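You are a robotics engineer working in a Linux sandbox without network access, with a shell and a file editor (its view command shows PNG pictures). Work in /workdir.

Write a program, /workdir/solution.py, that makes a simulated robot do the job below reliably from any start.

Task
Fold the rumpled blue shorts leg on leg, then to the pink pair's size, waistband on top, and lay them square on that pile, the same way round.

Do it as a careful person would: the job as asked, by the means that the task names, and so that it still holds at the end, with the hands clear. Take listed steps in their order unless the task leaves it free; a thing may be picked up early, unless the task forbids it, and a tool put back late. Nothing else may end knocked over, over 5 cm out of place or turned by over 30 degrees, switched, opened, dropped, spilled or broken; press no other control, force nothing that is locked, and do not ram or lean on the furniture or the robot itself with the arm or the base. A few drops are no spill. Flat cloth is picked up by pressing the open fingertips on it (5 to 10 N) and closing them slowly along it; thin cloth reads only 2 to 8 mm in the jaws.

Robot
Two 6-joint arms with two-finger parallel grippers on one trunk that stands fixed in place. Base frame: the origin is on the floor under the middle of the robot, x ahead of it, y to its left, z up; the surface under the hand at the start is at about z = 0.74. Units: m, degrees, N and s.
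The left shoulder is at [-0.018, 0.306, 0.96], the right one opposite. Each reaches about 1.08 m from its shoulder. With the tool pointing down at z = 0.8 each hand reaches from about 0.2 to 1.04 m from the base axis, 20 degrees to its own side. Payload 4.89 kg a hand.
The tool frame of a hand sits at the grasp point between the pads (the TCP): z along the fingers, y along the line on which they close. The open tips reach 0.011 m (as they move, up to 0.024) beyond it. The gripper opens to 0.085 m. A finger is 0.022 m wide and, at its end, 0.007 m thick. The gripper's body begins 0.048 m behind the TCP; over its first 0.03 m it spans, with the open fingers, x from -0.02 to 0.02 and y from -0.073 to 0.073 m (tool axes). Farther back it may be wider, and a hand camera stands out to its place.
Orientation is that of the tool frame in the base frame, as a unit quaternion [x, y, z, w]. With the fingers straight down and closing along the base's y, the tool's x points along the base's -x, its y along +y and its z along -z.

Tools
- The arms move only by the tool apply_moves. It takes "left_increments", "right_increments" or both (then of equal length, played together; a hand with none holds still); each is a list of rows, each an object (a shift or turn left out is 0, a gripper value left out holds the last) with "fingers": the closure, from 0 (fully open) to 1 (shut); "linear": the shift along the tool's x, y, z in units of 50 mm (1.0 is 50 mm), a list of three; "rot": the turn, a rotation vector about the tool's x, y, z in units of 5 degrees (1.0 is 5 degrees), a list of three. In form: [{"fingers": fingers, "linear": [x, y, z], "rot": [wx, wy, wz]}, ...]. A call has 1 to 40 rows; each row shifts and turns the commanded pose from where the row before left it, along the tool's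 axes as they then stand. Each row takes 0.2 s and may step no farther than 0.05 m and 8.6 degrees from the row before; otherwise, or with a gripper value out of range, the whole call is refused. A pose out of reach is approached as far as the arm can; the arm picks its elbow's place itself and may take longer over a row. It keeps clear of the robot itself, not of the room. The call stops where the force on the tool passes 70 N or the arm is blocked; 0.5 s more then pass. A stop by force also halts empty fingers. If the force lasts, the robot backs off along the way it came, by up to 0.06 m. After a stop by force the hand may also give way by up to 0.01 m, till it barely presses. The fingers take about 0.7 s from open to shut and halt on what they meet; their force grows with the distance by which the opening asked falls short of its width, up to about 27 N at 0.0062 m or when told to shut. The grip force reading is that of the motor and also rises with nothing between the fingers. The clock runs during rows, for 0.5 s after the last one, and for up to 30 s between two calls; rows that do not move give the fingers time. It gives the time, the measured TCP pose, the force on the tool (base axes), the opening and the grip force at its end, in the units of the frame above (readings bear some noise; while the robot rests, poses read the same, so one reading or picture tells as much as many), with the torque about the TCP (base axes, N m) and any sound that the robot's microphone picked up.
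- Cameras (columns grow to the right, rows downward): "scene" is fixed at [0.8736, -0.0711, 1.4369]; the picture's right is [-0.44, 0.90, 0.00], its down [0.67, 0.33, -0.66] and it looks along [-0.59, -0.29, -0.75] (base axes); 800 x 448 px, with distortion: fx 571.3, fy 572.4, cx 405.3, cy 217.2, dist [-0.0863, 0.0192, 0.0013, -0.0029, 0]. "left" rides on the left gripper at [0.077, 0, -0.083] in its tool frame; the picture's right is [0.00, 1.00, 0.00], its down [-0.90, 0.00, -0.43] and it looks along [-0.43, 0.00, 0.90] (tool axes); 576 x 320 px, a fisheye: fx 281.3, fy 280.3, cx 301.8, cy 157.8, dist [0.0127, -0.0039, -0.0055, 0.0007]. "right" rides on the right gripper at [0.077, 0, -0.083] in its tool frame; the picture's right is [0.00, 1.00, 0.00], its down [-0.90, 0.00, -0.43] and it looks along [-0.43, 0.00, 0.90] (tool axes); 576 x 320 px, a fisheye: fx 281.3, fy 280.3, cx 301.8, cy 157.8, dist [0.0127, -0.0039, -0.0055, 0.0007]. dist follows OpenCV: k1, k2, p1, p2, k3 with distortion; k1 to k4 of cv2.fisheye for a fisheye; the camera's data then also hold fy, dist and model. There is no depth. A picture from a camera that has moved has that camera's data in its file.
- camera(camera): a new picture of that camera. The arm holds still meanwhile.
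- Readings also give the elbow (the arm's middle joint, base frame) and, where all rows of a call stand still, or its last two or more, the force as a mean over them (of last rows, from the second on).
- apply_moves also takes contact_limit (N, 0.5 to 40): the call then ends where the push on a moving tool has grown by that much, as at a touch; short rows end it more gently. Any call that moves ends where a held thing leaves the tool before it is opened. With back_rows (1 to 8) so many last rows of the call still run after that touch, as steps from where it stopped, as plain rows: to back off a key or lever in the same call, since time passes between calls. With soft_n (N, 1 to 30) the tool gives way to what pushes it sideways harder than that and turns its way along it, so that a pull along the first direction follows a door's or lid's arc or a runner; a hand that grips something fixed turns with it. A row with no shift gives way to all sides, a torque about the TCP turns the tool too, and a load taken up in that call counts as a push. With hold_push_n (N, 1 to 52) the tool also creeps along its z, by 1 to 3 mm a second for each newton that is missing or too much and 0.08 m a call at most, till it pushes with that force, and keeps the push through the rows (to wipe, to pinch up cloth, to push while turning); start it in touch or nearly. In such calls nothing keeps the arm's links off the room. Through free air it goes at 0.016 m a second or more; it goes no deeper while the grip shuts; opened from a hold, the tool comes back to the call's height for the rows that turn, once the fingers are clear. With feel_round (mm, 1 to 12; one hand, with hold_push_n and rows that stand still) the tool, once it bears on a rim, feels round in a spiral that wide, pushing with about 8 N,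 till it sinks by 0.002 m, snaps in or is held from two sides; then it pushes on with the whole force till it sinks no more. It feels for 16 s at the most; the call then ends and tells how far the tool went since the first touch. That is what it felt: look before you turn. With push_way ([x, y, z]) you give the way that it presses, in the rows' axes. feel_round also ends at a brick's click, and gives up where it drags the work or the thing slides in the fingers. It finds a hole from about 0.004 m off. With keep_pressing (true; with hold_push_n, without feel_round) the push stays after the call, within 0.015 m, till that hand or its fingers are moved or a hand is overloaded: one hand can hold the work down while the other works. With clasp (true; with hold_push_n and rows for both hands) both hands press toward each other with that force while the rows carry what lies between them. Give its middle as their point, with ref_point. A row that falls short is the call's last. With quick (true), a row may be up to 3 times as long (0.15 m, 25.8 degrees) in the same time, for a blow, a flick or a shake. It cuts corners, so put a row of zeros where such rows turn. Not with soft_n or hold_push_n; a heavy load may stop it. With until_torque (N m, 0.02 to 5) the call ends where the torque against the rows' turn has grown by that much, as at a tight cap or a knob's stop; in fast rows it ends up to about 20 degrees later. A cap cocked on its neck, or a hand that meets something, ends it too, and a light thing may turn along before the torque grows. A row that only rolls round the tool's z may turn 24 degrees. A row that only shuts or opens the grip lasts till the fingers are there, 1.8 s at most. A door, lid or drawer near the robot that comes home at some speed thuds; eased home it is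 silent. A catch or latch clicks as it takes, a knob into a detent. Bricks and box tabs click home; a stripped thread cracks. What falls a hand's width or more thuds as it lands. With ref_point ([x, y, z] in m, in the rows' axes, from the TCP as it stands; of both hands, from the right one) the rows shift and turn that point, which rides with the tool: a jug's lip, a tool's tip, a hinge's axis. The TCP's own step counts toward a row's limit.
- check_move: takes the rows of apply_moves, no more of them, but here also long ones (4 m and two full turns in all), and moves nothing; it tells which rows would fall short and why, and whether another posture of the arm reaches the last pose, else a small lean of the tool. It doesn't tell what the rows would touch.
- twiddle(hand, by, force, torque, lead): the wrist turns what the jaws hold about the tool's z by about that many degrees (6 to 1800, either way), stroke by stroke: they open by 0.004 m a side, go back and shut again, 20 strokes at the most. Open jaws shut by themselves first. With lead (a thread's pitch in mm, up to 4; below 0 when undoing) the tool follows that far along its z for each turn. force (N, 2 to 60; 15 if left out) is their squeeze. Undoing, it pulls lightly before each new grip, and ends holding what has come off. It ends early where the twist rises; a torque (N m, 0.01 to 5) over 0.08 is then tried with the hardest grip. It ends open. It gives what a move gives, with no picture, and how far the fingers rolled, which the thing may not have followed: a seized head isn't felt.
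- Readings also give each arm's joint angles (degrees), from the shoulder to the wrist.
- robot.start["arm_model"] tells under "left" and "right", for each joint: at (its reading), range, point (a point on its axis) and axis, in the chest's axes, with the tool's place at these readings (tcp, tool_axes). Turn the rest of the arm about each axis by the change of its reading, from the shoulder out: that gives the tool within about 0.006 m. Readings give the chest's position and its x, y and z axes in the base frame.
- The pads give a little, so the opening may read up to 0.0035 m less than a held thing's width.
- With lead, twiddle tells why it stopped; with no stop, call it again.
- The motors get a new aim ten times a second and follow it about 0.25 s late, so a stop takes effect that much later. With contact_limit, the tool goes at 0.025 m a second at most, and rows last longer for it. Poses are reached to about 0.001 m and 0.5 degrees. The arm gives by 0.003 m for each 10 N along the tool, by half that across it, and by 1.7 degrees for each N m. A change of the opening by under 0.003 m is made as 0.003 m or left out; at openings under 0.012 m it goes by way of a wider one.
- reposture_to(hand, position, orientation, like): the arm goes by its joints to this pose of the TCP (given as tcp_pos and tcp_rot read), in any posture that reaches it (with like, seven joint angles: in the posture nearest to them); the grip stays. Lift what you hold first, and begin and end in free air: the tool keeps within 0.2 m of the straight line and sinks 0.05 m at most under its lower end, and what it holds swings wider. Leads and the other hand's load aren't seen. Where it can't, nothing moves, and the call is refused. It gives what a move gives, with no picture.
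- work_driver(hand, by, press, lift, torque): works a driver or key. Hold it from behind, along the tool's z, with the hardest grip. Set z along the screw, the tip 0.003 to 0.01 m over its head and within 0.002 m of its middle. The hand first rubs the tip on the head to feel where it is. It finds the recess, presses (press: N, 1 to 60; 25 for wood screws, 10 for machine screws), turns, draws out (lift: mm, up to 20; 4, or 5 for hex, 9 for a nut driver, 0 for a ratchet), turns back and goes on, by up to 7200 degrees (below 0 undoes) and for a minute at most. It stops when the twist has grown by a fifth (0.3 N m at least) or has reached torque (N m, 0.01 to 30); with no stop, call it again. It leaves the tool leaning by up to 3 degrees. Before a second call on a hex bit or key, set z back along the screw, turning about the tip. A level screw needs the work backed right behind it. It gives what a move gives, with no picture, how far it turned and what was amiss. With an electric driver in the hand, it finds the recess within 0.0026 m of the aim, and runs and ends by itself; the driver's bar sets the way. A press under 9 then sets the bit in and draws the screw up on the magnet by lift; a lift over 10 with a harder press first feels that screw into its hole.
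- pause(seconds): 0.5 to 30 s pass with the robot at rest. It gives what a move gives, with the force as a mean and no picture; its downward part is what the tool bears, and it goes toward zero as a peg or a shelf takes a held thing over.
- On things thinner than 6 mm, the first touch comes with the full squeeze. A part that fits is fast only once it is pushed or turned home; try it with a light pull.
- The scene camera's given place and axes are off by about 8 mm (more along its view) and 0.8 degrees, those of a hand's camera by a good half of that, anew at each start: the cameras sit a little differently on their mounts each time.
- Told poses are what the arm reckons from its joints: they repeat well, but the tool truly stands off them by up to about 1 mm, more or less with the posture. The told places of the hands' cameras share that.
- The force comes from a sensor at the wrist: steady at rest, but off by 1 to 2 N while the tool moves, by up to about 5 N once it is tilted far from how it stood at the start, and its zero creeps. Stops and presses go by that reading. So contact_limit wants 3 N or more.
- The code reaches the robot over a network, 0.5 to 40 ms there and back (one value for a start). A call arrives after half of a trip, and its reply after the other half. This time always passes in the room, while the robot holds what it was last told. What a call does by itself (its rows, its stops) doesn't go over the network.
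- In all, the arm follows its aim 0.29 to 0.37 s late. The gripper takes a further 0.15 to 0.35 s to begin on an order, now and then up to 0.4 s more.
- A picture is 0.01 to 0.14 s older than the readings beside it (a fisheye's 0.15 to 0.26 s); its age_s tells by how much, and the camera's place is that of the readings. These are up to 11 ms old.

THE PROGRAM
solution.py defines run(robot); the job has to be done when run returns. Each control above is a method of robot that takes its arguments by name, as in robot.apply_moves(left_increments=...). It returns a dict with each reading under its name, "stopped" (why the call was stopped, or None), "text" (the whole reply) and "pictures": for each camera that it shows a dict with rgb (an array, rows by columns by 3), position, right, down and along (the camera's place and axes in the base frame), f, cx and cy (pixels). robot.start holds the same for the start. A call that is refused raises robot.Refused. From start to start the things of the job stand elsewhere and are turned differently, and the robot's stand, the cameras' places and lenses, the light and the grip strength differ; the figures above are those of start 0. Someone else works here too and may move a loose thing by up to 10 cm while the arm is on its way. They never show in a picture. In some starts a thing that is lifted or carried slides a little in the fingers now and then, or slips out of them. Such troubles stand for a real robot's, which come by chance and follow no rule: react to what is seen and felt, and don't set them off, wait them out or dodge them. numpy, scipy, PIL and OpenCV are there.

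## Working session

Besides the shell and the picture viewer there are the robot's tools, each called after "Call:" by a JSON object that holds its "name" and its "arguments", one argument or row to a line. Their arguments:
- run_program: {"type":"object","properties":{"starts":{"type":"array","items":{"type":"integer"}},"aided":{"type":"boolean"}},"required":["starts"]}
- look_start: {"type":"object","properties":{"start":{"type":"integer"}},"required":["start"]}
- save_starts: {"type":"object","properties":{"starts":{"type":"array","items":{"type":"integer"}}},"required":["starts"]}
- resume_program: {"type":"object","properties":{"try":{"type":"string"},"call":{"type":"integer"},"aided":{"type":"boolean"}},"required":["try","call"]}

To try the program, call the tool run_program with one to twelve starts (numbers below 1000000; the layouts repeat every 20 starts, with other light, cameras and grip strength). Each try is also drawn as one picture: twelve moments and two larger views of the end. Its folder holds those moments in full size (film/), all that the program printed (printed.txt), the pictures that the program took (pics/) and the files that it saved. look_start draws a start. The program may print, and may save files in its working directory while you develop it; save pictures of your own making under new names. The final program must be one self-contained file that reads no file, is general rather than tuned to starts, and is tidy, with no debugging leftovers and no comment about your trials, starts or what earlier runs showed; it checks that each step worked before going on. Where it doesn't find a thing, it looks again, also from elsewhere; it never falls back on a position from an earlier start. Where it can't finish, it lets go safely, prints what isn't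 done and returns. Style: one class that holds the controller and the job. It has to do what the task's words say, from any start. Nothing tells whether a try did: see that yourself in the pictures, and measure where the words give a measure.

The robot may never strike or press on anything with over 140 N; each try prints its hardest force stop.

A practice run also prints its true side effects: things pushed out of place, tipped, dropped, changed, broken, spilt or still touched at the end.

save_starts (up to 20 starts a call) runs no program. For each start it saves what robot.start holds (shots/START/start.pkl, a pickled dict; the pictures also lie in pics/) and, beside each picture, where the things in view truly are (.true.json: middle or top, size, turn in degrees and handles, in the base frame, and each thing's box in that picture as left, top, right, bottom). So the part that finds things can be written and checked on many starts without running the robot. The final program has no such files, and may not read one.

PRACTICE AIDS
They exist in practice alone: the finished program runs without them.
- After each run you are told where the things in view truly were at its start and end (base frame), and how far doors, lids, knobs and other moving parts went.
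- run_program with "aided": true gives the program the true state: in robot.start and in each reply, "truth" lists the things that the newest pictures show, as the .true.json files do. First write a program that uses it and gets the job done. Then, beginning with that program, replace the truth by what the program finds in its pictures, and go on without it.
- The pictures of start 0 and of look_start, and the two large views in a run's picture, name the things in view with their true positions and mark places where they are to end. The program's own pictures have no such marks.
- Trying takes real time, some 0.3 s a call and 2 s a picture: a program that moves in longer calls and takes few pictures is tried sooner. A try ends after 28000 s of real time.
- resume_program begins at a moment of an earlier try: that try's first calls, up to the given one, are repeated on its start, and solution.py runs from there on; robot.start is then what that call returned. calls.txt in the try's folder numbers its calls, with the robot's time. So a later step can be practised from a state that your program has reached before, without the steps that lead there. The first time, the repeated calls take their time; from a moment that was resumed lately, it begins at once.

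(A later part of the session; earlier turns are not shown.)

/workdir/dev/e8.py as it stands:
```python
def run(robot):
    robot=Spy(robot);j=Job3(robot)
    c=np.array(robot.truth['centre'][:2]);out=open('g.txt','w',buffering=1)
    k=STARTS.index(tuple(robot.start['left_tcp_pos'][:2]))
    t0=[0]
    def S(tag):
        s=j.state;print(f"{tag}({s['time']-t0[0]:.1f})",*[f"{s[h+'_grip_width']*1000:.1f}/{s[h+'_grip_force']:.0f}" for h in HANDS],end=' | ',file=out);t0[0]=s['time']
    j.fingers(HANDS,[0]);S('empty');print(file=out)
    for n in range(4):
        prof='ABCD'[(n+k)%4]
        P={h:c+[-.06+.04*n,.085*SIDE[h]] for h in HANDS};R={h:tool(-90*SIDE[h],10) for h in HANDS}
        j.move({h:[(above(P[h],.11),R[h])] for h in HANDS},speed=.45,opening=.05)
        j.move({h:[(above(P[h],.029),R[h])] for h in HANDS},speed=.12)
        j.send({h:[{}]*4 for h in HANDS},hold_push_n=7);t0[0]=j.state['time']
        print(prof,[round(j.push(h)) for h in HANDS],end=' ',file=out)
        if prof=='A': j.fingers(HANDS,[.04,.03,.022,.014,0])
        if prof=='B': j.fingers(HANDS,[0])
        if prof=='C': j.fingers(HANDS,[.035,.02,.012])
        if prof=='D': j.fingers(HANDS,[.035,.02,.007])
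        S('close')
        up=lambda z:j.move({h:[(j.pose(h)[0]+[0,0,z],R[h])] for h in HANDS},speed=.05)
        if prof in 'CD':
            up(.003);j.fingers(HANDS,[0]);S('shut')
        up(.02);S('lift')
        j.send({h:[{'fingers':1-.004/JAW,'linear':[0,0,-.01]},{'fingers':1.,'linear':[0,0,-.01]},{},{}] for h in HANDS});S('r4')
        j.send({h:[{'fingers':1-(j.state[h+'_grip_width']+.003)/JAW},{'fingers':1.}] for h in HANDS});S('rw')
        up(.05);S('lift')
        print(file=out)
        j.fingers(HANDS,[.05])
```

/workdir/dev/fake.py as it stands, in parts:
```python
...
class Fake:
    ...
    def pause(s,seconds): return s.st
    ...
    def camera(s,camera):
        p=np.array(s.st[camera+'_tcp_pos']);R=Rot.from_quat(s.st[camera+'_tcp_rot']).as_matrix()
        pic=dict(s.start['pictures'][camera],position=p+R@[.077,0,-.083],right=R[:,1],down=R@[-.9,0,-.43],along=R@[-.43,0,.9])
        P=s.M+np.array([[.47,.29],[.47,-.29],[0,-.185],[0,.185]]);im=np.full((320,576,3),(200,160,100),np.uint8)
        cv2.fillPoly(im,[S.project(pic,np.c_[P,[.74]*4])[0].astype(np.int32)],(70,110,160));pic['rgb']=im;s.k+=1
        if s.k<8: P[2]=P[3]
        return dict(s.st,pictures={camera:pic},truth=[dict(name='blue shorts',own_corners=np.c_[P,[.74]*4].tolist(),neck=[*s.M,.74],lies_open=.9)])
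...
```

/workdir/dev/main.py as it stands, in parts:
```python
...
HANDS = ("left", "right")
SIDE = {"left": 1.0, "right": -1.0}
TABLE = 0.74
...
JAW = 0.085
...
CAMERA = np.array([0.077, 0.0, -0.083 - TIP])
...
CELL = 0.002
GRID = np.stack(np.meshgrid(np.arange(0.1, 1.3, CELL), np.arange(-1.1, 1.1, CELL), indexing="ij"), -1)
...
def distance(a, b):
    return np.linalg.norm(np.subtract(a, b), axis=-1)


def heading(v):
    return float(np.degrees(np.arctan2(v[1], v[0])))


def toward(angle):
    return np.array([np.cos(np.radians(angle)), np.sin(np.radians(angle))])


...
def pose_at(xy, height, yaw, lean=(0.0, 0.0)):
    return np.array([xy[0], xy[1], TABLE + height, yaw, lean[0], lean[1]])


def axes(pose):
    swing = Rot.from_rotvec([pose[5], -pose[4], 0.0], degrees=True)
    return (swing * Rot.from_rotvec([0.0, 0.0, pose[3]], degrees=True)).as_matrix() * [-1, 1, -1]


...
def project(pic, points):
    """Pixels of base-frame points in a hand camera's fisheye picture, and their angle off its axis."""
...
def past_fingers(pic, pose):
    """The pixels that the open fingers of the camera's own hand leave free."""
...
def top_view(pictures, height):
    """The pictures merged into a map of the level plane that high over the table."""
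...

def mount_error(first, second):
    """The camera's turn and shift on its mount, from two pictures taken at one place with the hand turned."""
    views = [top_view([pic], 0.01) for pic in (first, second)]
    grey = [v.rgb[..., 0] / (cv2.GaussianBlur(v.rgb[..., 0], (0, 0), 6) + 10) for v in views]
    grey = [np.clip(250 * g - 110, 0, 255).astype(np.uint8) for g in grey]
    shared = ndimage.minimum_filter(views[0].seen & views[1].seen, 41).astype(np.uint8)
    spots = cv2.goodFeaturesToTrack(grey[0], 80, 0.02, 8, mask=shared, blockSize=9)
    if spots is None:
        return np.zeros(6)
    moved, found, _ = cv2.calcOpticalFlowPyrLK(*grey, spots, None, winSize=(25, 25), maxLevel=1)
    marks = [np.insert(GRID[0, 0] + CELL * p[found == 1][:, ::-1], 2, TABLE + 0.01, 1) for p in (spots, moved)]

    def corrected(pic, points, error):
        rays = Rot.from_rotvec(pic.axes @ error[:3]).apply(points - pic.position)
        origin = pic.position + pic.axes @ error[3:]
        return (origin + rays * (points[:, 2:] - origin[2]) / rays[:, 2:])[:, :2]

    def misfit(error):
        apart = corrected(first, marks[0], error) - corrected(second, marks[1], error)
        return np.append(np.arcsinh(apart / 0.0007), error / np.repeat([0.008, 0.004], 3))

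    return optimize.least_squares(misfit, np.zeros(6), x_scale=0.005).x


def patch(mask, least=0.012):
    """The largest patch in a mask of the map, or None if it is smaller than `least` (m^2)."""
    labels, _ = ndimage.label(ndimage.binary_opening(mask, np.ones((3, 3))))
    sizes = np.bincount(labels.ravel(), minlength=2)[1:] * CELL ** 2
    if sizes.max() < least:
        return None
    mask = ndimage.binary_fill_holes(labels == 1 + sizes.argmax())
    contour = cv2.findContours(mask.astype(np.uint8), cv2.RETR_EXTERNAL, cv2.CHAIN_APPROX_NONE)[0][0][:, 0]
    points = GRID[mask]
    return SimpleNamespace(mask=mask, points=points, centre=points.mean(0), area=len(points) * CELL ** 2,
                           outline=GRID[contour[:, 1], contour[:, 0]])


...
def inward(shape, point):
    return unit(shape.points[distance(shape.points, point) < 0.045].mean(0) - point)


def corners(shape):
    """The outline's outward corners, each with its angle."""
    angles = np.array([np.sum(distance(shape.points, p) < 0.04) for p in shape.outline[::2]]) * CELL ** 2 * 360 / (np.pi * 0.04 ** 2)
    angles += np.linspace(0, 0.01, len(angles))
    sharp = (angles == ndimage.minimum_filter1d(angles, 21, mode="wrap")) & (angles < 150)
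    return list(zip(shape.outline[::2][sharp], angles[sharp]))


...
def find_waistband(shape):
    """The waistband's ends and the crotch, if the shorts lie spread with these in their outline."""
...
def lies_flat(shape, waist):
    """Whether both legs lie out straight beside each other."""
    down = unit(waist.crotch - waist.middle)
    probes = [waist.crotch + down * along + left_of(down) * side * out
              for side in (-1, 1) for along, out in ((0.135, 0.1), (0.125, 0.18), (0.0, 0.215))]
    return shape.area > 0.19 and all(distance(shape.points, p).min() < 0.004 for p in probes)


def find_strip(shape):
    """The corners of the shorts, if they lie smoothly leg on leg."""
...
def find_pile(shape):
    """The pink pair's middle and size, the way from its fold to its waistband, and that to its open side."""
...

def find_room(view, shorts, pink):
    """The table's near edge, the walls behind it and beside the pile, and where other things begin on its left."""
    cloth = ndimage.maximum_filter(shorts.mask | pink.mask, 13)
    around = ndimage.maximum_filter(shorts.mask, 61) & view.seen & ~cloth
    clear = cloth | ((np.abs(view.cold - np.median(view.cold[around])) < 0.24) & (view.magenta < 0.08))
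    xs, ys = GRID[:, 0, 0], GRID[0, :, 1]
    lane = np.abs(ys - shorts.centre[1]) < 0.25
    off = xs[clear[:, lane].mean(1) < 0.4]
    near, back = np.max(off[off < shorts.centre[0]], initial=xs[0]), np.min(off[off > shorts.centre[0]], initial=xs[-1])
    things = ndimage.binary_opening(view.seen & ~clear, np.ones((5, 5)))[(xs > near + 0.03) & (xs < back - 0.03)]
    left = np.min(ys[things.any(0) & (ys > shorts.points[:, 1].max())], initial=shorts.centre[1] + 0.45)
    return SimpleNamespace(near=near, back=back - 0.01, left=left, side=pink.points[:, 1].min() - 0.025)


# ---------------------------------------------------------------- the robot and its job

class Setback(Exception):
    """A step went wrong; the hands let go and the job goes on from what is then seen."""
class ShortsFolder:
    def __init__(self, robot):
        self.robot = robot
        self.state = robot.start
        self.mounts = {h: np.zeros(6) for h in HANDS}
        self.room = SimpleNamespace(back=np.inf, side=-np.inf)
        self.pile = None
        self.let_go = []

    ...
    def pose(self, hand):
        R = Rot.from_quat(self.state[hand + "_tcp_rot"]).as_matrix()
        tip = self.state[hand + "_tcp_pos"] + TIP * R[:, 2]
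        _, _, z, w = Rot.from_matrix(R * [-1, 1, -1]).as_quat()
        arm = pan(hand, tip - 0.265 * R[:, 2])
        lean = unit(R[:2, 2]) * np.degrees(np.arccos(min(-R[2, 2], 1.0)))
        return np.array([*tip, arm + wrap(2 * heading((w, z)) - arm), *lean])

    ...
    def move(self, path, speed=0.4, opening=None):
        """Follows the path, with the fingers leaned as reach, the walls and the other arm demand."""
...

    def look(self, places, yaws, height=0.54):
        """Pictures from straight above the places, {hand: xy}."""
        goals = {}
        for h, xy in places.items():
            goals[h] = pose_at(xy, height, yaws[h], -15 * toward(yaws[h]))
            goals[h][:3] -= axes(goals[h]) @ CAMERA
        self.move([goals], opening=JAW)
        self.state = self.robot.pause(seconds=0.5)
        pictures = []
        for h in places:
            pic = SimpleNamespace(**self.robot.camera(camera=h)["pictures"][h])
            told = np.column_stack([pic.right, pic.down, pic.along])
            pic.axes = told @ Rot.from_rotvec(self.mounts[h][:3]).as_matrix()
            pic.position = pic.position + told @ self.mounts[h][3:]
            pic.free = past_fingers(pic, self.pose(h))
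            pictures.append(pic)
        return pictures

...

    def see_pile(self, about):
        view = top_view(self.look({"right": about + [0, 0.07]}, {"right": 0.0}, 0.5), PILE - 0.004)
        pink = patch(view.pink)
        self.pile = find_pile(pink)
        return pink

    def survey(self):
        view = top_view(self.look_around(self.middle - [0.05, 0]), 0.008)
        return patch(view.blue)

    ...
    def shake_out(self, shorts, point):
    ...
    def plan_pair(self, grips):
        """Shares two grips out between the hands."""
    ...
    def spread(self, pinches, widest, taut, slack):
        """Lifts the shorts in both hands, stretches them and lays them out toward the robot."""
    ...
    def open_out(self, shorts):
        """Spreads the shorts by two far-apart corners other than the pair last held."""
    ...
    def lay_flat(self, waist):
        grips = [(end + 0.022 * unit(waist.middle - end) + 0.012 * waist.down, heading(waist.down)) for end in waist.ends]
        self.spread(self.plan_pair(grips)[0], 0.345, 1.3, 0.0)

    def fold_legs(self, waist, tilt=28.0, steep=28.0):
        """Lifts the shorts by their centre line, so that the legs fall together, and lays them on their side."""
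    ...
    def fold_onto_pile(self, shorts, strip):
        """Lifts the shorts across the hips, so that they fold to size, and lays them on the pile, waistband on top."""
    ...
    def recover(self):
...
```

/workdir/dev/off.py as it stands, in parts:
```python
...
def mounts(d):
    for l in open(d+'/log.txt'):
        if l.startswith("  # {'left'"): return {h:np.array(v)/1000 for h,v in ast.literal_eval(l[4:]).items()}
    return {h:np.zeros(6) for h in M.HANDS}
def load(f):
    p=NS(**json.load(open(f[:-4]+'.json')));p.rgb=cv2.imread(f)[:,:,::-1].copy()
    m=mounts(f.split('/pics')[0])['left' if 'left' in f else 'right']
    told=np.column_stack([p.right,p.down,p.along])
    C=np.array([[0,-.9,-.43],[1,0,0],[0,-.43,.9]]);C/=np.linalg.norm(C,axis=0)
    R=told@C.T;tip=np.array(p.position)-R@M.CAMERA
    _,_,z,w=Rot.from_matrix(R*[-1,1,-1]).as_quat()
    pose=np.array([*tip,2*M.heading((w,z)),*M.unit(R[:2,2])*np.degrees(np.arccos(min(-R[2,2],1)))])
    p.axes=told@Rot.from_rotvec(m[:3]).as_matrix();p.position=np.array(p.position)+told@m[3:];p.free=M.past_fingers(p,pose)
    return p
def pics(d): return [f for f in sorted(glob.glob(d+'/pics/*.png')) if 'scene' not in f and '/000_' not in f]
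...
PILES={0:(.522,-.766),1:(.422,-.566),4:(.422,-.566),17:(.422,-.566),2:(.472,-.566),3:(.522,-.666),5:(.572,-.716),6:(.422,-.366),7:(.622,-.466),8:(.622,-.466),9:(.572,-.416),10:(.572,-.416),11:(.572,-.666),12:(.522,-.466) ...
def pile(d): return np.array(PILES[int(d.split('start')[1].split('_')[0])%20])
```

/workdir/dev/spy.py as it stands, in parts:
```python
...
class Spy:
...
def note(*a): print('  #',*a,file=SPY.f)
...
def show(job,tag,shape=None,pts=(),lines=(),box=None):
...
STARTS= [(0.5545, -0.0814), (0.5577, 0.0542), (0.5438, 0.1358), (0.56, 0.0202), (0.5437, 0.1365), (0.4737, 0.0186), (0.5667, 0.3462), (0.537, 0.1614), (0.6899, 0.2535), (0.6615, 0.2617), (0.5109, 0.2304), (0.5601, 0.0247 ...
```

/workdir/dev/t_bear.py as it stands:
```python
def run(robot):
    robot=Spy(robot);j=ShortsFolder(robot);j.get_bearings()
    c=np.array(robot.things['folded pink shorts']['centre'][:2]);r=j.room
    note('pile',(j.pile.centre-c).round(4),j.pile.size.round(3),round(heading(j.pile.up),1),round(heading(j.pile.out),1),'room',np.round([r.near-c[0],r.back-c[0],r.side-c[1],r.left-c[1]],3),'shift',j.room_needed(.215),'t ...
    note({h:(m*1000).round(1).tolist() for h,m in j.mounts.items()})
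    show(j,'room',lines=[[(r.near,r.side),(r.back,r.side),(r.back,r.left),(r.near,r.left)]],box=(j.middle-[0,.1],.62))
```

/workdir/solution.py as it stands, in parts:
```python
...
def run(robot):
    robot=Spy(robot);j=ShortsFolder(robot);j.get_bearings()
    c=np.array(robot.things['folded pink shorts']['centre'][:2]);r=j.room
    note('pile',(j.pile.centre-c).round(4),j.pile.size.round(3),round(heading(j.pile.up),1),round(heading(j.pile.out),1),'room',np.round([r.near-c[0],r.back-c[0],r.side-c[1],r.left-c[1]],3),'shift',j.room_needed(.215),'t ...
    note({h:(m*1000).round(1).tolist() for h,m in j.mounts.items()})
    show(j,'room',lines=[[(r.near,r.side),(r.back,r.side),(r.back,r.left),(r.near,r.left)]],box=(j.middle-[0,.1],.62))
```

View /workdir/dev/m1.png

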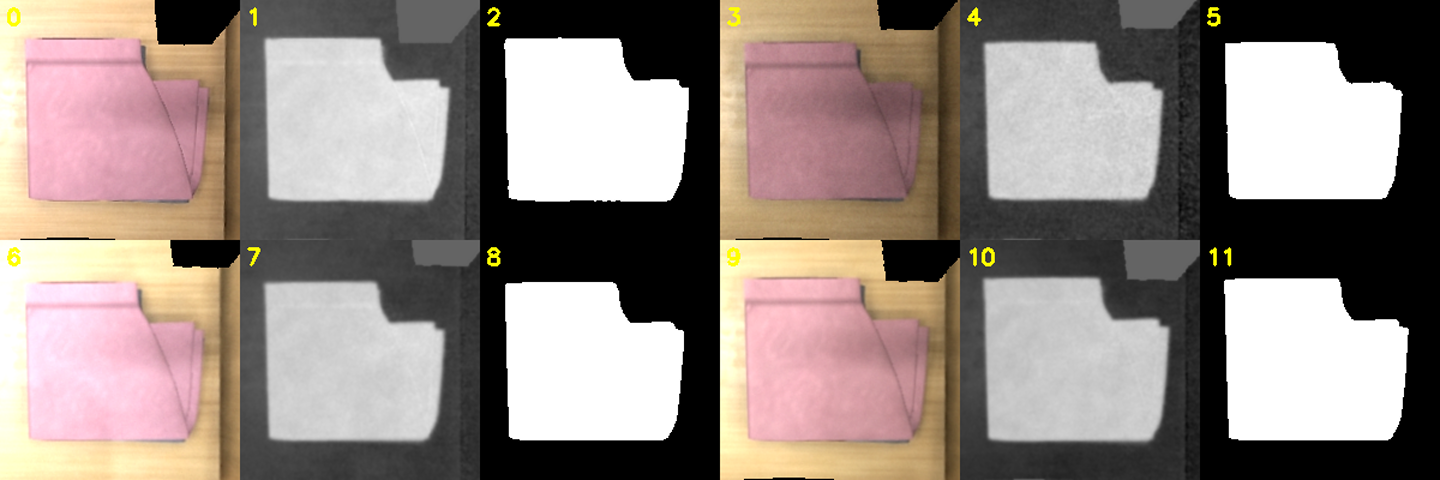

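```bash
cd /workdir && for s in 0 2 6 18 13 5; do python3 -c "
import json;p=json.load(open('runs/024_start$s/pics/026_right.json'));print({k:v for k,v in p.items()})"; done
```

```text
{'position': [0.5162, -0.6681, 1.2393], 'right': [-0.0008, 1.0, -0.0042], 'down': [0.9823, 0.0016, 0.1875], 'along': [0.1875, -0.004, -0.9823], 'f': 281.3, 'cx': 301.8, 'cy': 157.8, 'fy': 280.3, 'dist': [0.0127, -0.0039, -0.0055, 0.0007], 'model': 'fisheye', 'age_s': 0.202}
{'position': [0.4603, -0.4816, 1.2392], 'right': [0.0022, 1.0, 0.001], 'down': [0.9838, -0.0023, 0.1797], 'along': [0.1797, 0.0006, -0.9838], 'f': 281.3, 'cx': 301.8, 'cy': 157.8, 'fy': 280.3, 'dist': [0.0127, -0.0039, -0.0055, 0.0007], 'model': 'fisheye', 'age_s': 0.241}
{'position': [0.4171, -0.2723, 1.239], 'right': [-0.0042, 1.0, 0.0011], 'down': [0.9835, 0.0039, 0.1808], 'along': [0.1808, 0.0018, -0.9835], 'f': 281.3, 'cx': 301.8, 'cy': 157.8, 'fy': 280.3, 'dist': [0.0127, -0.0039, -0.0055, 0.0007], 'model': 'fisheye', 'age_s': 0.22}
{'position': [0.7126, -0.3806, 1.2395], 'right': [0.0039, 1.0, 0.0029], 'down': [0.9831, -0.0044, 0.1827], 'along': [0.1827, 0.0022, -0.9831], 'f': 281.3, 'cx': 301.8, 'cy': 157.8, 'fy': 280.3, 'dist': [0.0127, -0.0039, -0.0055, 0.0007], 'model': 'fisheye', 'age_s': 0.206}
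{'position': [0.5605, -0.6173, 1.2381], 'right': [-0.0018, 1.0, 0.001], 'down': [0.9839, 0.0016, 0.1784], 'along': [0.1784, 0.0014, -0.9839], 'f': 281.3, 'cx': 301.8, 'cy': 157.8, 'fy': 280.3, 'dist': [0.0127, -0.0039, -0.0055, 0.0007], 'model': 'fisheye', 'age_s': 0.226}Traceback (most recent call last):
  File "<string>", line 2, in <module>
    import json;p=json.load(open('runs/024_start13/pics/026_right.json'));print({k:v for k,v in p.items()})
                            ~~~~^^^^^^^^^^^^^^^^^^^^^^^^^^^^^^^^^^^^^^^^
FileNotFoundError: [Errno 2] No such file or directory: 'runs/024_start13/pics/026_right.json'
```

```bash
cd /workdir && python3 - <<'E'
import re
s=open('dev/main.py').read()
a=s.index('def mount_error');b=s.index('def patch')
s=s[:a]+'''def trued(pic, error):
    """The picture with its camera's turn, shift and focal length corrected."""
    return SimpleNamespace(**{**vars(pic), "axes": pic.axes @ Rot.from_rotvec(error[:3]).as_matrix(),
                              "position": pic.position + pic.axes @ error[3:6],
                              "f": pic.f * (1 + error[6]), "fy": pic.fy * (1 + error[6])})


def matches(first, second):
    """Where the same details lie on the maps of two pictures."""
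    views = [top_view([pic], 0.01) for pic in (first, second)]
    grey = [v.rgb[..., 0] / (cv2.GaussianBlur(v.rgb[..., 0], (0, 0), 6) + 10) for v in views]
    grey = [np.clip(250 * g - 110, 0, 255).astype(np.uint8) for g in grey]
    shared = ndimage.minimum_filter(views[0].seen & views[1].seen, 41).astype(np.uint8)
    spots = cv2.goodFeaturesToTrack(grey[0], 80, 0.02, 8, mask=shared, blockSize=9)
    if spots is None:
        return np.zeros((2, 0, 3))
    moved, found, _ = cv2.calcOpticalFlowPyrLK(*grey, spots, None, winSize=(25, 25), maxLevel=1)
    return [np.insert(GRID[0, 0] + CELL * p[found == 1][:, ::-1], 2, TABLE + 0.01, 1) for p in (spots, moved)]


def camera_error(pictures):
    """The correction under which pictures taken at one place, with the hand turned, agree best."""
    pairs = [(pair, matches(*pair)) for pair in combinations(pictures, 2)]

    def corrected(pic, points, error):
        x, y, z = ((points - pic.position) @ pic.axes).T
        pic, off = trued(pic, error), np.hypot(x, y) + 1e-9
        rays = np.column_stack([x, y, off / np.tan(np.arctan2(off, z) / (1 + error[6]))]) @ pic.axes.T
        return (pic.position + rays * (points[:, 2:] - pic.position[2]) / rays[:, 2:])[:, :2]

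    def misfit(error):
        apart = np.vstack([corrected(a, here, error) - corrected(b, there, error) for (a, b), (here, there) in pairs])
        return np.append(np.arcsinh(apart / 0.0007), error / np.repeat([0.008, 0.004, 0.012], [3, 3, 1]))

    return optimize.least_squares(misfit, np.zeros(7), x_scale=0.005).x


'''+s[b:]
a=s.index('def find_room');b=s.index('# ---------------------------------------------------------------- the robot')
s=s[:a]+'''def find_room(view, shorts, pink):
    """The table's near edge, the walls behind it and beside the pile, and where other things begin on its left."""
    xs, ys = GRID[:, 0, 0], GRID[0, :, 1]
    bare = view.seen & ~ndimage.maximum_filter(shorts.mask | pink.mask, 13)
    colour = np.ma.median(np.ma.array(view.cold, mask=~bare | (np.abs(ys - shorts.centre[1]) > 0.3)), 1)
    step = np.abs(np.roll(colour, 6) - np.roll(colour, -6)).filled(1.0)
    edges = xs[(step > 0.13) & (step == ndimage.maximum_filter1d(step, 21))]
    near = np.max(edges[edges < shorts.centre[0] - 0.1], initial=xs[0])
    back = np.min(edges[edges > shorts.centre[0] + 0.1], initial=xs[-1])
    rows = (xs > near + 0.03) & (xs < back - 0.03)
    things = bare & ((np.abs(view.cold - np.ma.median(colour[rows])) > 0.3) | (view.magenta > 0.08))
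    things = ndimage.binary_opening(things, np.ones((5, 5)))[rows].any(0)
    left = np.min(ys[things & (ys > shorts.points[:, 1].max())], initial=shorts.centre[1] + 0.5)
    return SimpleNamespace(near=near, back=back - 0.01, left=left, side=pink.points[:, 1].min() - 0.025)


'''+s[b:]
a=s.index('    def look(self');b=s.index('    def see_pile')
s=s[:a]+'''    def look(self, places, yaws, height=0.54, roll=0.0):
        """Pictures from straight above the places, {hand: xy}."""
        goals = {}
        for h, xy in places.items():
            goals[h] = pose_at(xy, height, yaws[h], [roll, 0] - 15 * toward(yaws[h]))
            goals[h][:3] -= axes(goals[h]) @ CAMERA
        self.move([goals], opening=JAW)
        self.state = self.robot.pause(seconds=0.5)
        pictures = []
        for h in places:
            pic = SimpleNamespace(**self.robot.camera(camera=h)["pictures"][h])
            pic.axes = np.column_stack([pic.right, pic.down, pic.along])
            pic.free = past_fingers(pic, self.pose(h))
            pictures.append(trued(pic, self.errors[h]))
        return pictures

    def look_around(self, xy, yaw=90.0, roll=0.0):
        return self.look({h: np.add(xy, [0, 0.18 * SIDE[h]]) for h in HANDS}, {h: yaw * SIDE[h] for h in HANDS}, roll=roll)

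    def get_bearings(self):
        """Finds the shorts and the pile, trues the hand cameras and measures the free part of the table."""
        for place in ((0.52, 0.05), (0.7, 0.05), (0.52, 0.3)):
            view = top_view(self.look_around(place, 0.0), 0.02)
            shorts, pink = patch(view.blue), patch(view.pink)
            if shorts and pink:
                break
        else:
            raise Setback("the blue shorts and the pink pair are not both in sight")
        self.room.side = pink.points[:, 1].min() - 0.025
        looks = [self.look_around(shorts.centre, *turn) for turn in ((0, 0), (90, 18), (90, -10))]
        pictures = []
        for h, own in zip(HANDS, zip(*looks)):
            self.errors[h] = camera_error(own)
            pictures += [trued(pic, self.errors[h]) for pic in own]
        pink = self.see_pile(pink.centre)
        view = top_view(pictures, 0.0)
        self.room = find_room(view, patch(view.blue) or shorts, pink)
        self.home = self.pile.centre
        self.middle = np.array([(self.room.near + self.room.back) / 2, (self.room.left + pink.points[:, 1].max()) / 2])

'''+s[b:]
s=s.replace("self.mounts = {h: np.zeros(6) for h in HANDS}","self.errors = {h: np.zeros(7) for h in HANDS}")
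open('dev/main.py','w').write(s)
s=open('dev/t_bear.py').read().replace('j.mounts','j.errors');open('dev/t_bear.py','w').write(s)
s=open('dev/off.py').read().replace("np.zeros(6)","np.zeros(7)").replace("p.axes=told@Rot.from_rotvec(m[:3]).as_matrix();p.position=np.array(p.position)+told@m[3:];p.free=M.past_fingers(p,pose)\n    return p","p.axes=told;p.position=np.array(p.position);p.free=M.past_fingers(p,pose)\n    return M.trued(p,np.r_[m,0][:7])")
open('dev/off.py','w').write(s)
E
grep -E '^\[' runs/024_start0/log.txt | cut -c1-200
```

```text
[1 t=2 r=2] left=8 right=8 quick=True | l [0.572, 0.23, 1.18] F[-0.2, 0.3, -0.1] w85.3 g0 | r [0.572, -0.13, 1.18] F[-0.2, -0.1, -0.7] w85.3 g0
[2 t=4 r=3] seconds=0.5
[3] camera camera=left
[4] camera camera=right
[5 t=6 r=9] left=8 right=8 quick=True | l [0.63, -0.128, 1.181] F[-0.1, 0.0, -0.3] w85.3 g0 | r [0.637, -0.492, 1.179] F[-0.1, 0.1, -0.3] w85.3 g0
[6 t=8 r=11] seconds=0.5
[7] camera camera=left
[8] camera camera=right
[9 t=10 r=15] left=7 right=7 quick=True | l [0.582, -0.079, 1.179] F[0.3, -0.6, -0.3] w85.3 g0 | r [0.583, -0.545, 1.179] F[0.9, 0.0, 0.4] w85.3 g0
[10 t=11 r=16] seconds=0.5
[11] camera camera=left
[12] camera camera=right
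[13 t=12 r=20] left=1 right=1 quick=True | l [0.583, -0.079, 1.18] F[0.4, -0.8, -0.4] w85.3 g0 | r [0.583, -0.544, 1.18] F[0.8, 0.0, 0.1] w85.3 g0
[14 t=13 r=21] seconds=0.5
[15] camera camera=left
[16] camera camera=right
[17 t=15 r=24] left=7 right=7 quick=True | l [0.63, -0.128, 1.181] F[-0.3, -0.2, 0.1] w85.3 g0 | r [0.635, -0.493, 1.18] F[-0.4, -0.7, -0.1] w85.3 g0
[18 t=16 r=25] seconds=0.5
[19] camera camera=left
[20] camera camera=right
[21 t=18 r=28] right=4 quick=True | r [0.568, -0.669, 1.141] F[-0.1, 0.1, -0.2] w85.3 g0
[22 t=19 r=29] seconds=0.5
[23] camera camera=right
```

```bash
cd /workdir && cat > dev/t_all.py <<'E'
def snap(j):
    j.robot.camera(camera='scene')
def layout(robot): return int(np.argmin(distance(STARTS,robot.start['left_tcp_pos'][:2])))
def loop(j,robot,first=None,steep=28,limit=330,steps=9):
    for k in range(steps):
        try:
            s=j.survey();w=find_waistband(s);st=find_strip(s);cs=corners(s)
            isstrip=np.abs(st.flaws).max()<1
            what='strip' if isstrip else 'flat' if w and lies_flat(s,w) else 'waist' if w else 'heap'
            note('STATE',k,what,'t',robot.t,'area %.3f'%s.area,'strip',st.flaws.round(1),'corners',[int(a) for _,a in cs],'waist',w and (round(distance(*w.ends),3),round(distance(w.middle,w.crotch),3),round(w.depth,3)))
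            show(j,what+' %.3f'%s.area,s,[p for p,_ in cs],[[st.waist_in,st.waist_out,st.hem_out,st.hem_in]] if isstrip else [[*w.ends,w.crotch]] if w else [])
            if robot.t>limit: break
            if k==0 and first: first(s,cs)
            elif isstrip:
                j.fold_onto_pile(s,st)
                v=top_view(j.look({'right':j.pile.centre+[0,.07]},{'right':0.},.5),.04)
                b=patch(v.blue);p=find_pile(b);note('END',(p.centre-j.home).round(3),p.size.round(3),round(heading(p.up),1),'t',robot.t)
                show(j,'end',b,box=(j.home,.22));break
            elif what=='flat' and abs(heading(w.down))<50: j.fold_legs(w,28.,steep)
            elif w: j.lay_flat(w)
            else: j.open_out(s)
        except Setback as e:
            note('SETBACK',e);j.recover()
def run(robot):
    robot=Spy(robot);j=ShortsFolder(robot);L=layout(robot)
    try:
        j.get_bearings()
        c=np.array(robot.things['folded pink shorts']['centre'][:2]);r=j.room
        note('pile',(j.pile.centre-c).round(4),j.pile.size.round(3),round(heading(j.pile.up),1),'room',np.round([r.near-c[0],r.back-c[0],r.side-c[1],r.left-c[1]],3))
        note({h:(m*1000).round(1).tolist() for h,m in j.errors.items()})
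        def B(s,cs):
            ps=[min((p for p,_ in cs),key=lambda p:p@d) for d in ([1,.35],[.4,-1])]
            j.spread(j.plan_pair([(p+.018*inward(s,p),heading(inward(s,p))+90) for p in ps])[0],.66,2.5,.02)
        def C(s,cs): j.shake_out(s,min((p for p,_ in cs),key=lambda p:p@[1,.35]))
        loop(j,robot,[None,B,C][L%3],[28,45][L%2])
    except Exception: note(_tb.format_exc())
E
cat > dev/fake.py <<'E'
"""dry run: kinematic fake robot to catch exceptions"""
import sys,pickle,json,os;sys.path.insert(0,'/workdir');sys.path.insert(0,'/workdir/dev');os.makedirs('/tmp/fk',exist_ok=True);os.chdir('/tmp/fk')
import numpy as np,solution as S,cv2
from off import PILES
from scipy.spatial.transform import Rotation as Rot
HEAP=[(.33,-.12),(.3,.06),(.1,.15),(.08,.08),(0,0),(.1,-.07)]
FLAT=[(0,-.185),(.29,-.28),(.47,-.29),(.47,-.05),(.29,0),(.47,.05),(.47,.29),(.29,.28),(0,.185)]
OPEN=[(.45-x,y) for x,y in FLAT]
STRIP=np.array([(0,0),(-.29,0),(-.47,-.05),(-.47,-.28),(-.29,-.275),(0,-.185)])@np.array([[.94,-.34],[.34,.94]])+[.55,-.1]
PACK=np.array([(.135,.155),(-.135,.155),(-.135,-.12),(.07,-.145),(.07,-.05),(.135,-.03)])
class Fake:
    class Refused(Exception): pass
    def __init__(s,i):
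        s.start=pickle.load(open(f'/workdir/shots/{i}/start.pkl','rb'));s.st=dict(s.start);s.st['text']='';s.st['stopped']=None
        s.P=np.array(PILES[i]);s.Q=s.P.copy();s.start['truth']=[dict(name='folded pink shorts',centre=[*s.P,0])]
        s.M=np.array([max(s.P[0]-.15,.32),s.P[1]+.5]);s.k=0;s.held=False
    def pause(s,seconds): return s.st
    def apply_moves(s,**k):
        for h in S.HANDS:
            p=np.array(s.st[h+'_tcp_pos']);R=Rot.from_quat(s.st[h+'_tcp_rot']);p0=p
            for r in k.get(h+'_increments',[]):
                m=3 if k.get('quick') else 1
                assert np.linalg.norm(r.get('linear',0))<=m and np.linalg.norm(r.get('rot',0))<=1.72*m
                p=p+R.apply(r.get('linear',[0,0,0]))*.05;R=R*Rot.from_rotvec(np.array(r.get('rot',[0,0,0]))*5,degrees=True)
                if 'fingers' in r: assert 0<=r['fingers']<=1;s.st[h+'_grip_width']=max(.085*(1-r['fingers']),.004)
            if k.get('hold_push_n',0)>12: s.Q=s.Q+(p-p0)[:2]
            s.st[h+'_tcp_pos']=p.tolist();s.st[h+'_tcp_rot']=R.as_quat().tolist();s.st[h+'_grip_force']=20;s.st[h+'_ft_force']=[0,0,5*(p[2]<.78)]
        held=any(s.st[h+'_grip_width']<.01 for h in S.HANDS);s.k+=s.held and not held;s.held=held
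        s.st['time']+=.5+.2*max(len(k.get(h+'_increments',[])) for h in S.HANDS)
        return s.st
    def camera(s,camera):
        if camera=='scene': return s.st
        p=np.array(s.st[camera+'_tcp_pos']);R=Rot.from_quat(s.st[camera+'_tcp_rot']).as_matrix()
        pic=dict(s.start['pictures'][camera],position=p+R@[.077,0,-.083],right=R[:,1],down=R@[-.9,0,-.43],along=R@[-.43,0,.9])
        q=S.SimpleNamespace(**pic,axes=np.column_stack([pic['right'],pic['down'],pic['along']]));im=np.full((320,576,3),150,np.uint8)
        def poly(P,z,c):
            P=np.array(P);P=np.concatenate([np.linspace(a,b,20) for a,b in zip(P,np.roll(P,-1,0))])
            cv2.fillPoly(im,[S.project(q,np.c_[P,[z]*len(P)])[0].round().astype(np.int32)],c)
        poly(s.P+[(-.21,-.19),(.48,-.19),(.48,.87),(-.21,.87)],.74,(200,165,120));poly(s.Q+PACK,.77,(180,125,145))
        if s.k<4: poly(s.M+[HEAP,OPEN,FLAT,STRIP][s.k],.745,(70,110,160))
        else: poly(s.Q+PACK,.78,(70,110,160))
        return dict(s.st,pictures={camera:pic})
for i in sys.argv[1:]:
    S.run(Fake(int(i)));print(i,*[l[:200] for l in open('log.txt') if not l.startswith('[')])
E
cat dev/main.py dev/spy.py dev/t_all.py > solution.py; time python3 dev/fake.py 0 18
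```

```text
0   # pile [ 0.0804 -0.0958] [0.349 0.439] 1.8 room [ 0.508  0.766 -0.345  0.814]
   # {'left': [23.8, -17.7, 6.4, 9.0, 18.2, -1.2, -13.2], 'right': [-1.9, -13.5, -8.0, 12.3, -1.0, -1.7, 29.8]}
   # Traceback (most recent call last):
   File "/workdir/solution.py", line 738, in run
     loop(j,robot,[None,B,C][L%3],[28,45][L%2])
     ~~~~^^^^^^^^^^^^^^^^^^^^^^^^^^^^^^^^^^^^^^
   File "/workdir/solution.py", line 710, in loop
     s=j.survey();w=find_waistband(s);st=find_strip(s);cs=corners(s)
                    ~~~~~~~~~~~~~~^^^
   File "/workdir/solution.py", line 252, in find_waistband
     for ((a, angle_a), (b, angle_b)), (crotch, depth) in product(combinations(corners(shape), 2), notches(shape)):
                                                                               ~~~~~~~^^^^^^^
   File "/workdir/solution.py", line 233, in corners
     angles = np.array([np.sum(distance(shape.points, p) < 0.04) for p in shape.outline[::2]]) * CELL ** 2 * 360 / (np.pi * 0.04 ** 2)
                                                                          ^^^^^^^^^^^^^
 AttributeError: 'NoneType' object has no attribute 'outline'
 

18   # pile [ 0.054 -0.128] [0.332 0.44 ] -0.0 room [ 0.152  0.546 -0.373  1.238]
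   # {'left': [18.4, 14.2, -3.4, -9.2, 6.5, 5.3, 38.1], 'right': [9.4, -23.9, -5.0, 20.8, 6.0, -3.7, -9.4]}
   # Traceback (most recent call last):
   File "/workdir/solution.py", line 738, in run
     loop(j,robot,[None,B,C][L%3],[28,45][L%2])
     ~~~~^^^^^^^^^^^^^^^^^^^^^^^^^^^^^^^^^^^^^^
   File "/workdir/solution.py", line 710, in loop
     s=j.survey();w=find_waistband(s);st=find_strip(s);cs=corners(s)
                    ~~~~~~~~~~~~~~^^^
   File "/workdir/solution.py", line 252, in find_waistband
     for ((a, angle_a), (b, angle_b)), (crotch, depth) in product(combinations(corners(shape), 2), notches(shape)):
                                                                               ~~~~~~~^^^^^^^
   File "/workdir/solution.py", line 233, in corners
     angles = np.array([np.sum(distance(shape.points, p) < 0.04) for p in shape.outline[::2]]) * CELL ** 2 * 360 / (np.pi * 0.04 ** 2)
                                                                          ^^^^^^^^^^^^^
 AttributeError: 'NoneType' object has no attribute 'outline'
 

real	0m6.432s
user	0m6.258s
sys	0m0.498s
```

```bash
cd /workdir && sed -i 's/return dict(s.st,pictures={camera:pic})/return dict(s.st,pictures={camera:dict(pic,rgb=im)})/' dev/fake.py; time python3 dev/fake.py 0 18 7 2
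```

```text
0   # pile [0.    0.005] [0.272 0.298] -0.0 room [-0.208  0.468 -0.169  0.87 ]
   # {'left': [-5.2, 6.1, 2.6, -3.3, -3.2, 0.4, 0.8], 'right': [-0.6, 2.7, 1.4, -2.0, -1.0, 0.3, 3.9]}
   # STATE 0 heap t 10.8 area 0.051 strip [-0.1 -1.3 -6.2 -2.5 -4.4] corners [96, 83, 131, 92] waist None
   # STATE 1 flat t 42.50000000000001 area 0.227 strip [ 8.5  5.3  2.7 -1.9  8.1] corners [116, 116, 98, 119, 112, 93] waist (np.float64(0.368), np.float64(0.294), np.float64(0.173))
   # STATE 2 flat t 67.00000000000003 area 0.227 strip [ 8.4  5.4  2.7 -1.9  8.1] corners [119, 102, 116, 108, 96, 112] waist (np.float64(0.37), np.float64(0.295), np.float64(0.172))
   # STATE 3 strip t 89.40000000000002 area 0.111 strip [ 0.1 -0.2 -0.2  0.1 -0.2] corners [101, 114, 104, 116] waist None
   # END [0.001 0.248] [0.274 0.298] -0.0 t 144.7

18   # pile [0.    0.006] [0.272 0.3  ] -0.0 room [-0.208  0.468 -0.169  0.872]
   # {'left': [-1.9, 7.4, 3.1, -4.1, -1.3, -1.0, 4.3], 'right': [0.1, 1.7, 1.4, -1.7, -0.1, -2.2, 7.1]}
   # STATE 0 heap t 9.6 area 0.051 strip [-0.1 -1.3 -6.2 -2.4 -4.4] corners [90, 79, 125, 93] waist None
   # STATE 1 flat t 40.699999999999996 area 0.227 strip [ 8.5  5.2  2.7 -1.9  8.1] corners [116, 117, 99, 123, 118, 97] waist (np.float64(0.368), np.float64(0.293), np.float64(0.173))
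   # STATE 2 flat t 63.2 area 0.227 strip [ 8.4  5.3  2.7 -1.9  8.1] corners [121, 103, 116, 107, 94, 118] waist (np.float64(0.368), np.float64(0.296), np.float64(0.172))
   # STATE 3 strip t 86.39999999999999 area 0.111 strip [ 0.1 -0.2 -0.1  0.2 -0.1] corners [96, 114, 100, 112] waist None
   # END [0.001 0.187] [0.27  0.298] -0.0 t 140.69999999999996

7   # pile [-0.     0.005] [0.272 0.302] -0.0 room [-0.208  0.468 -0.171  0.87 ]
   # {'left': [2.4, -0.1, 1.0, 0.7, 0.4, -0.0, 6.0], 'right': [-0.4, -1.5, 1.2, 0.2, -0.3, -2.1, 6.0]}
   # STATE 0 heap t 9.200000000000001 area 0.051 strip [-0.1 -1.3 -6.2 -2.4 -4.4] corners [89, 78, 133, 89] waist None
   # STATE 1 flat t 44.5 area 0.227 strip [ 8.4  5.3  2.7 -1.9  8.1] corners [91, 114, 115, 97, 114, 117] waist (np.float64(0.372), np.float64(0.293), np.float64(0.173))
   # STATE 2 flat t 68.30000000000001 area 0.226 strip [ 8.4  5.2  2.7 -1.9  8.1] corners [121, 96, 116, 114, 90, 118] waist (np.float64(0.368), np.float64(0.296), np.float64(0.17))
   # STATE 3 strip t 90.7 area 0.111 strip [ 0.  -0.2 -0.1  0.2 -0.1] corners [99, 120, 103, 115] waist None
   # END [-0.     0.069] [0.27  0.299] -0.6 t 137.5

2   # pile [-0.001  0.005] [0.27  0.298] -0.0 room [-0.208  0.468 -0.169  0.87 ]
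   # {'left': [-0.8, 1.2, 1.9, -0.3, -0.8, -0.2, 4.0], 'right': [3.1, 2.8, 0.8, -2.1, 0.9, 1.3, 4.6]}
   # STATE 0 heap t 9.6 area 0.051 strip [-0.1 -1.3 -6.2 -2.5 -4.4] corners [96, 83, 131, 93] waist None
   # STATE 1 flat t 32.7 area 0.226 strip [ 8.4  5.3  2.7 -1.9  8.1] corners [97, 124, 118, 93, 118, 121] waist (np.float64(0.364), np.float64(0.296), np.float64(0.17))
   # STATE 2 flat t 57.00000000000002 area 0.226 strip [ 8.3  5.3  2.7 -1.9  8.1] corners [124, 98, 111, 108, 95, 117] waist (np.float64(0.366), np.float64(0.296), np.float64(0.172))
   # STATE 3 strip t 79.40000000000002 area 0.110 strip [ 0.  -0.2 -0.2  0.1 -0.2] corners [99, 112, 99, 118] waist None
   # END [0.001 0.028] [0.268 0.298] -0.0 t 124.2

real	0m32.321s
user	0m32.054s
sys	0m0.964s
```

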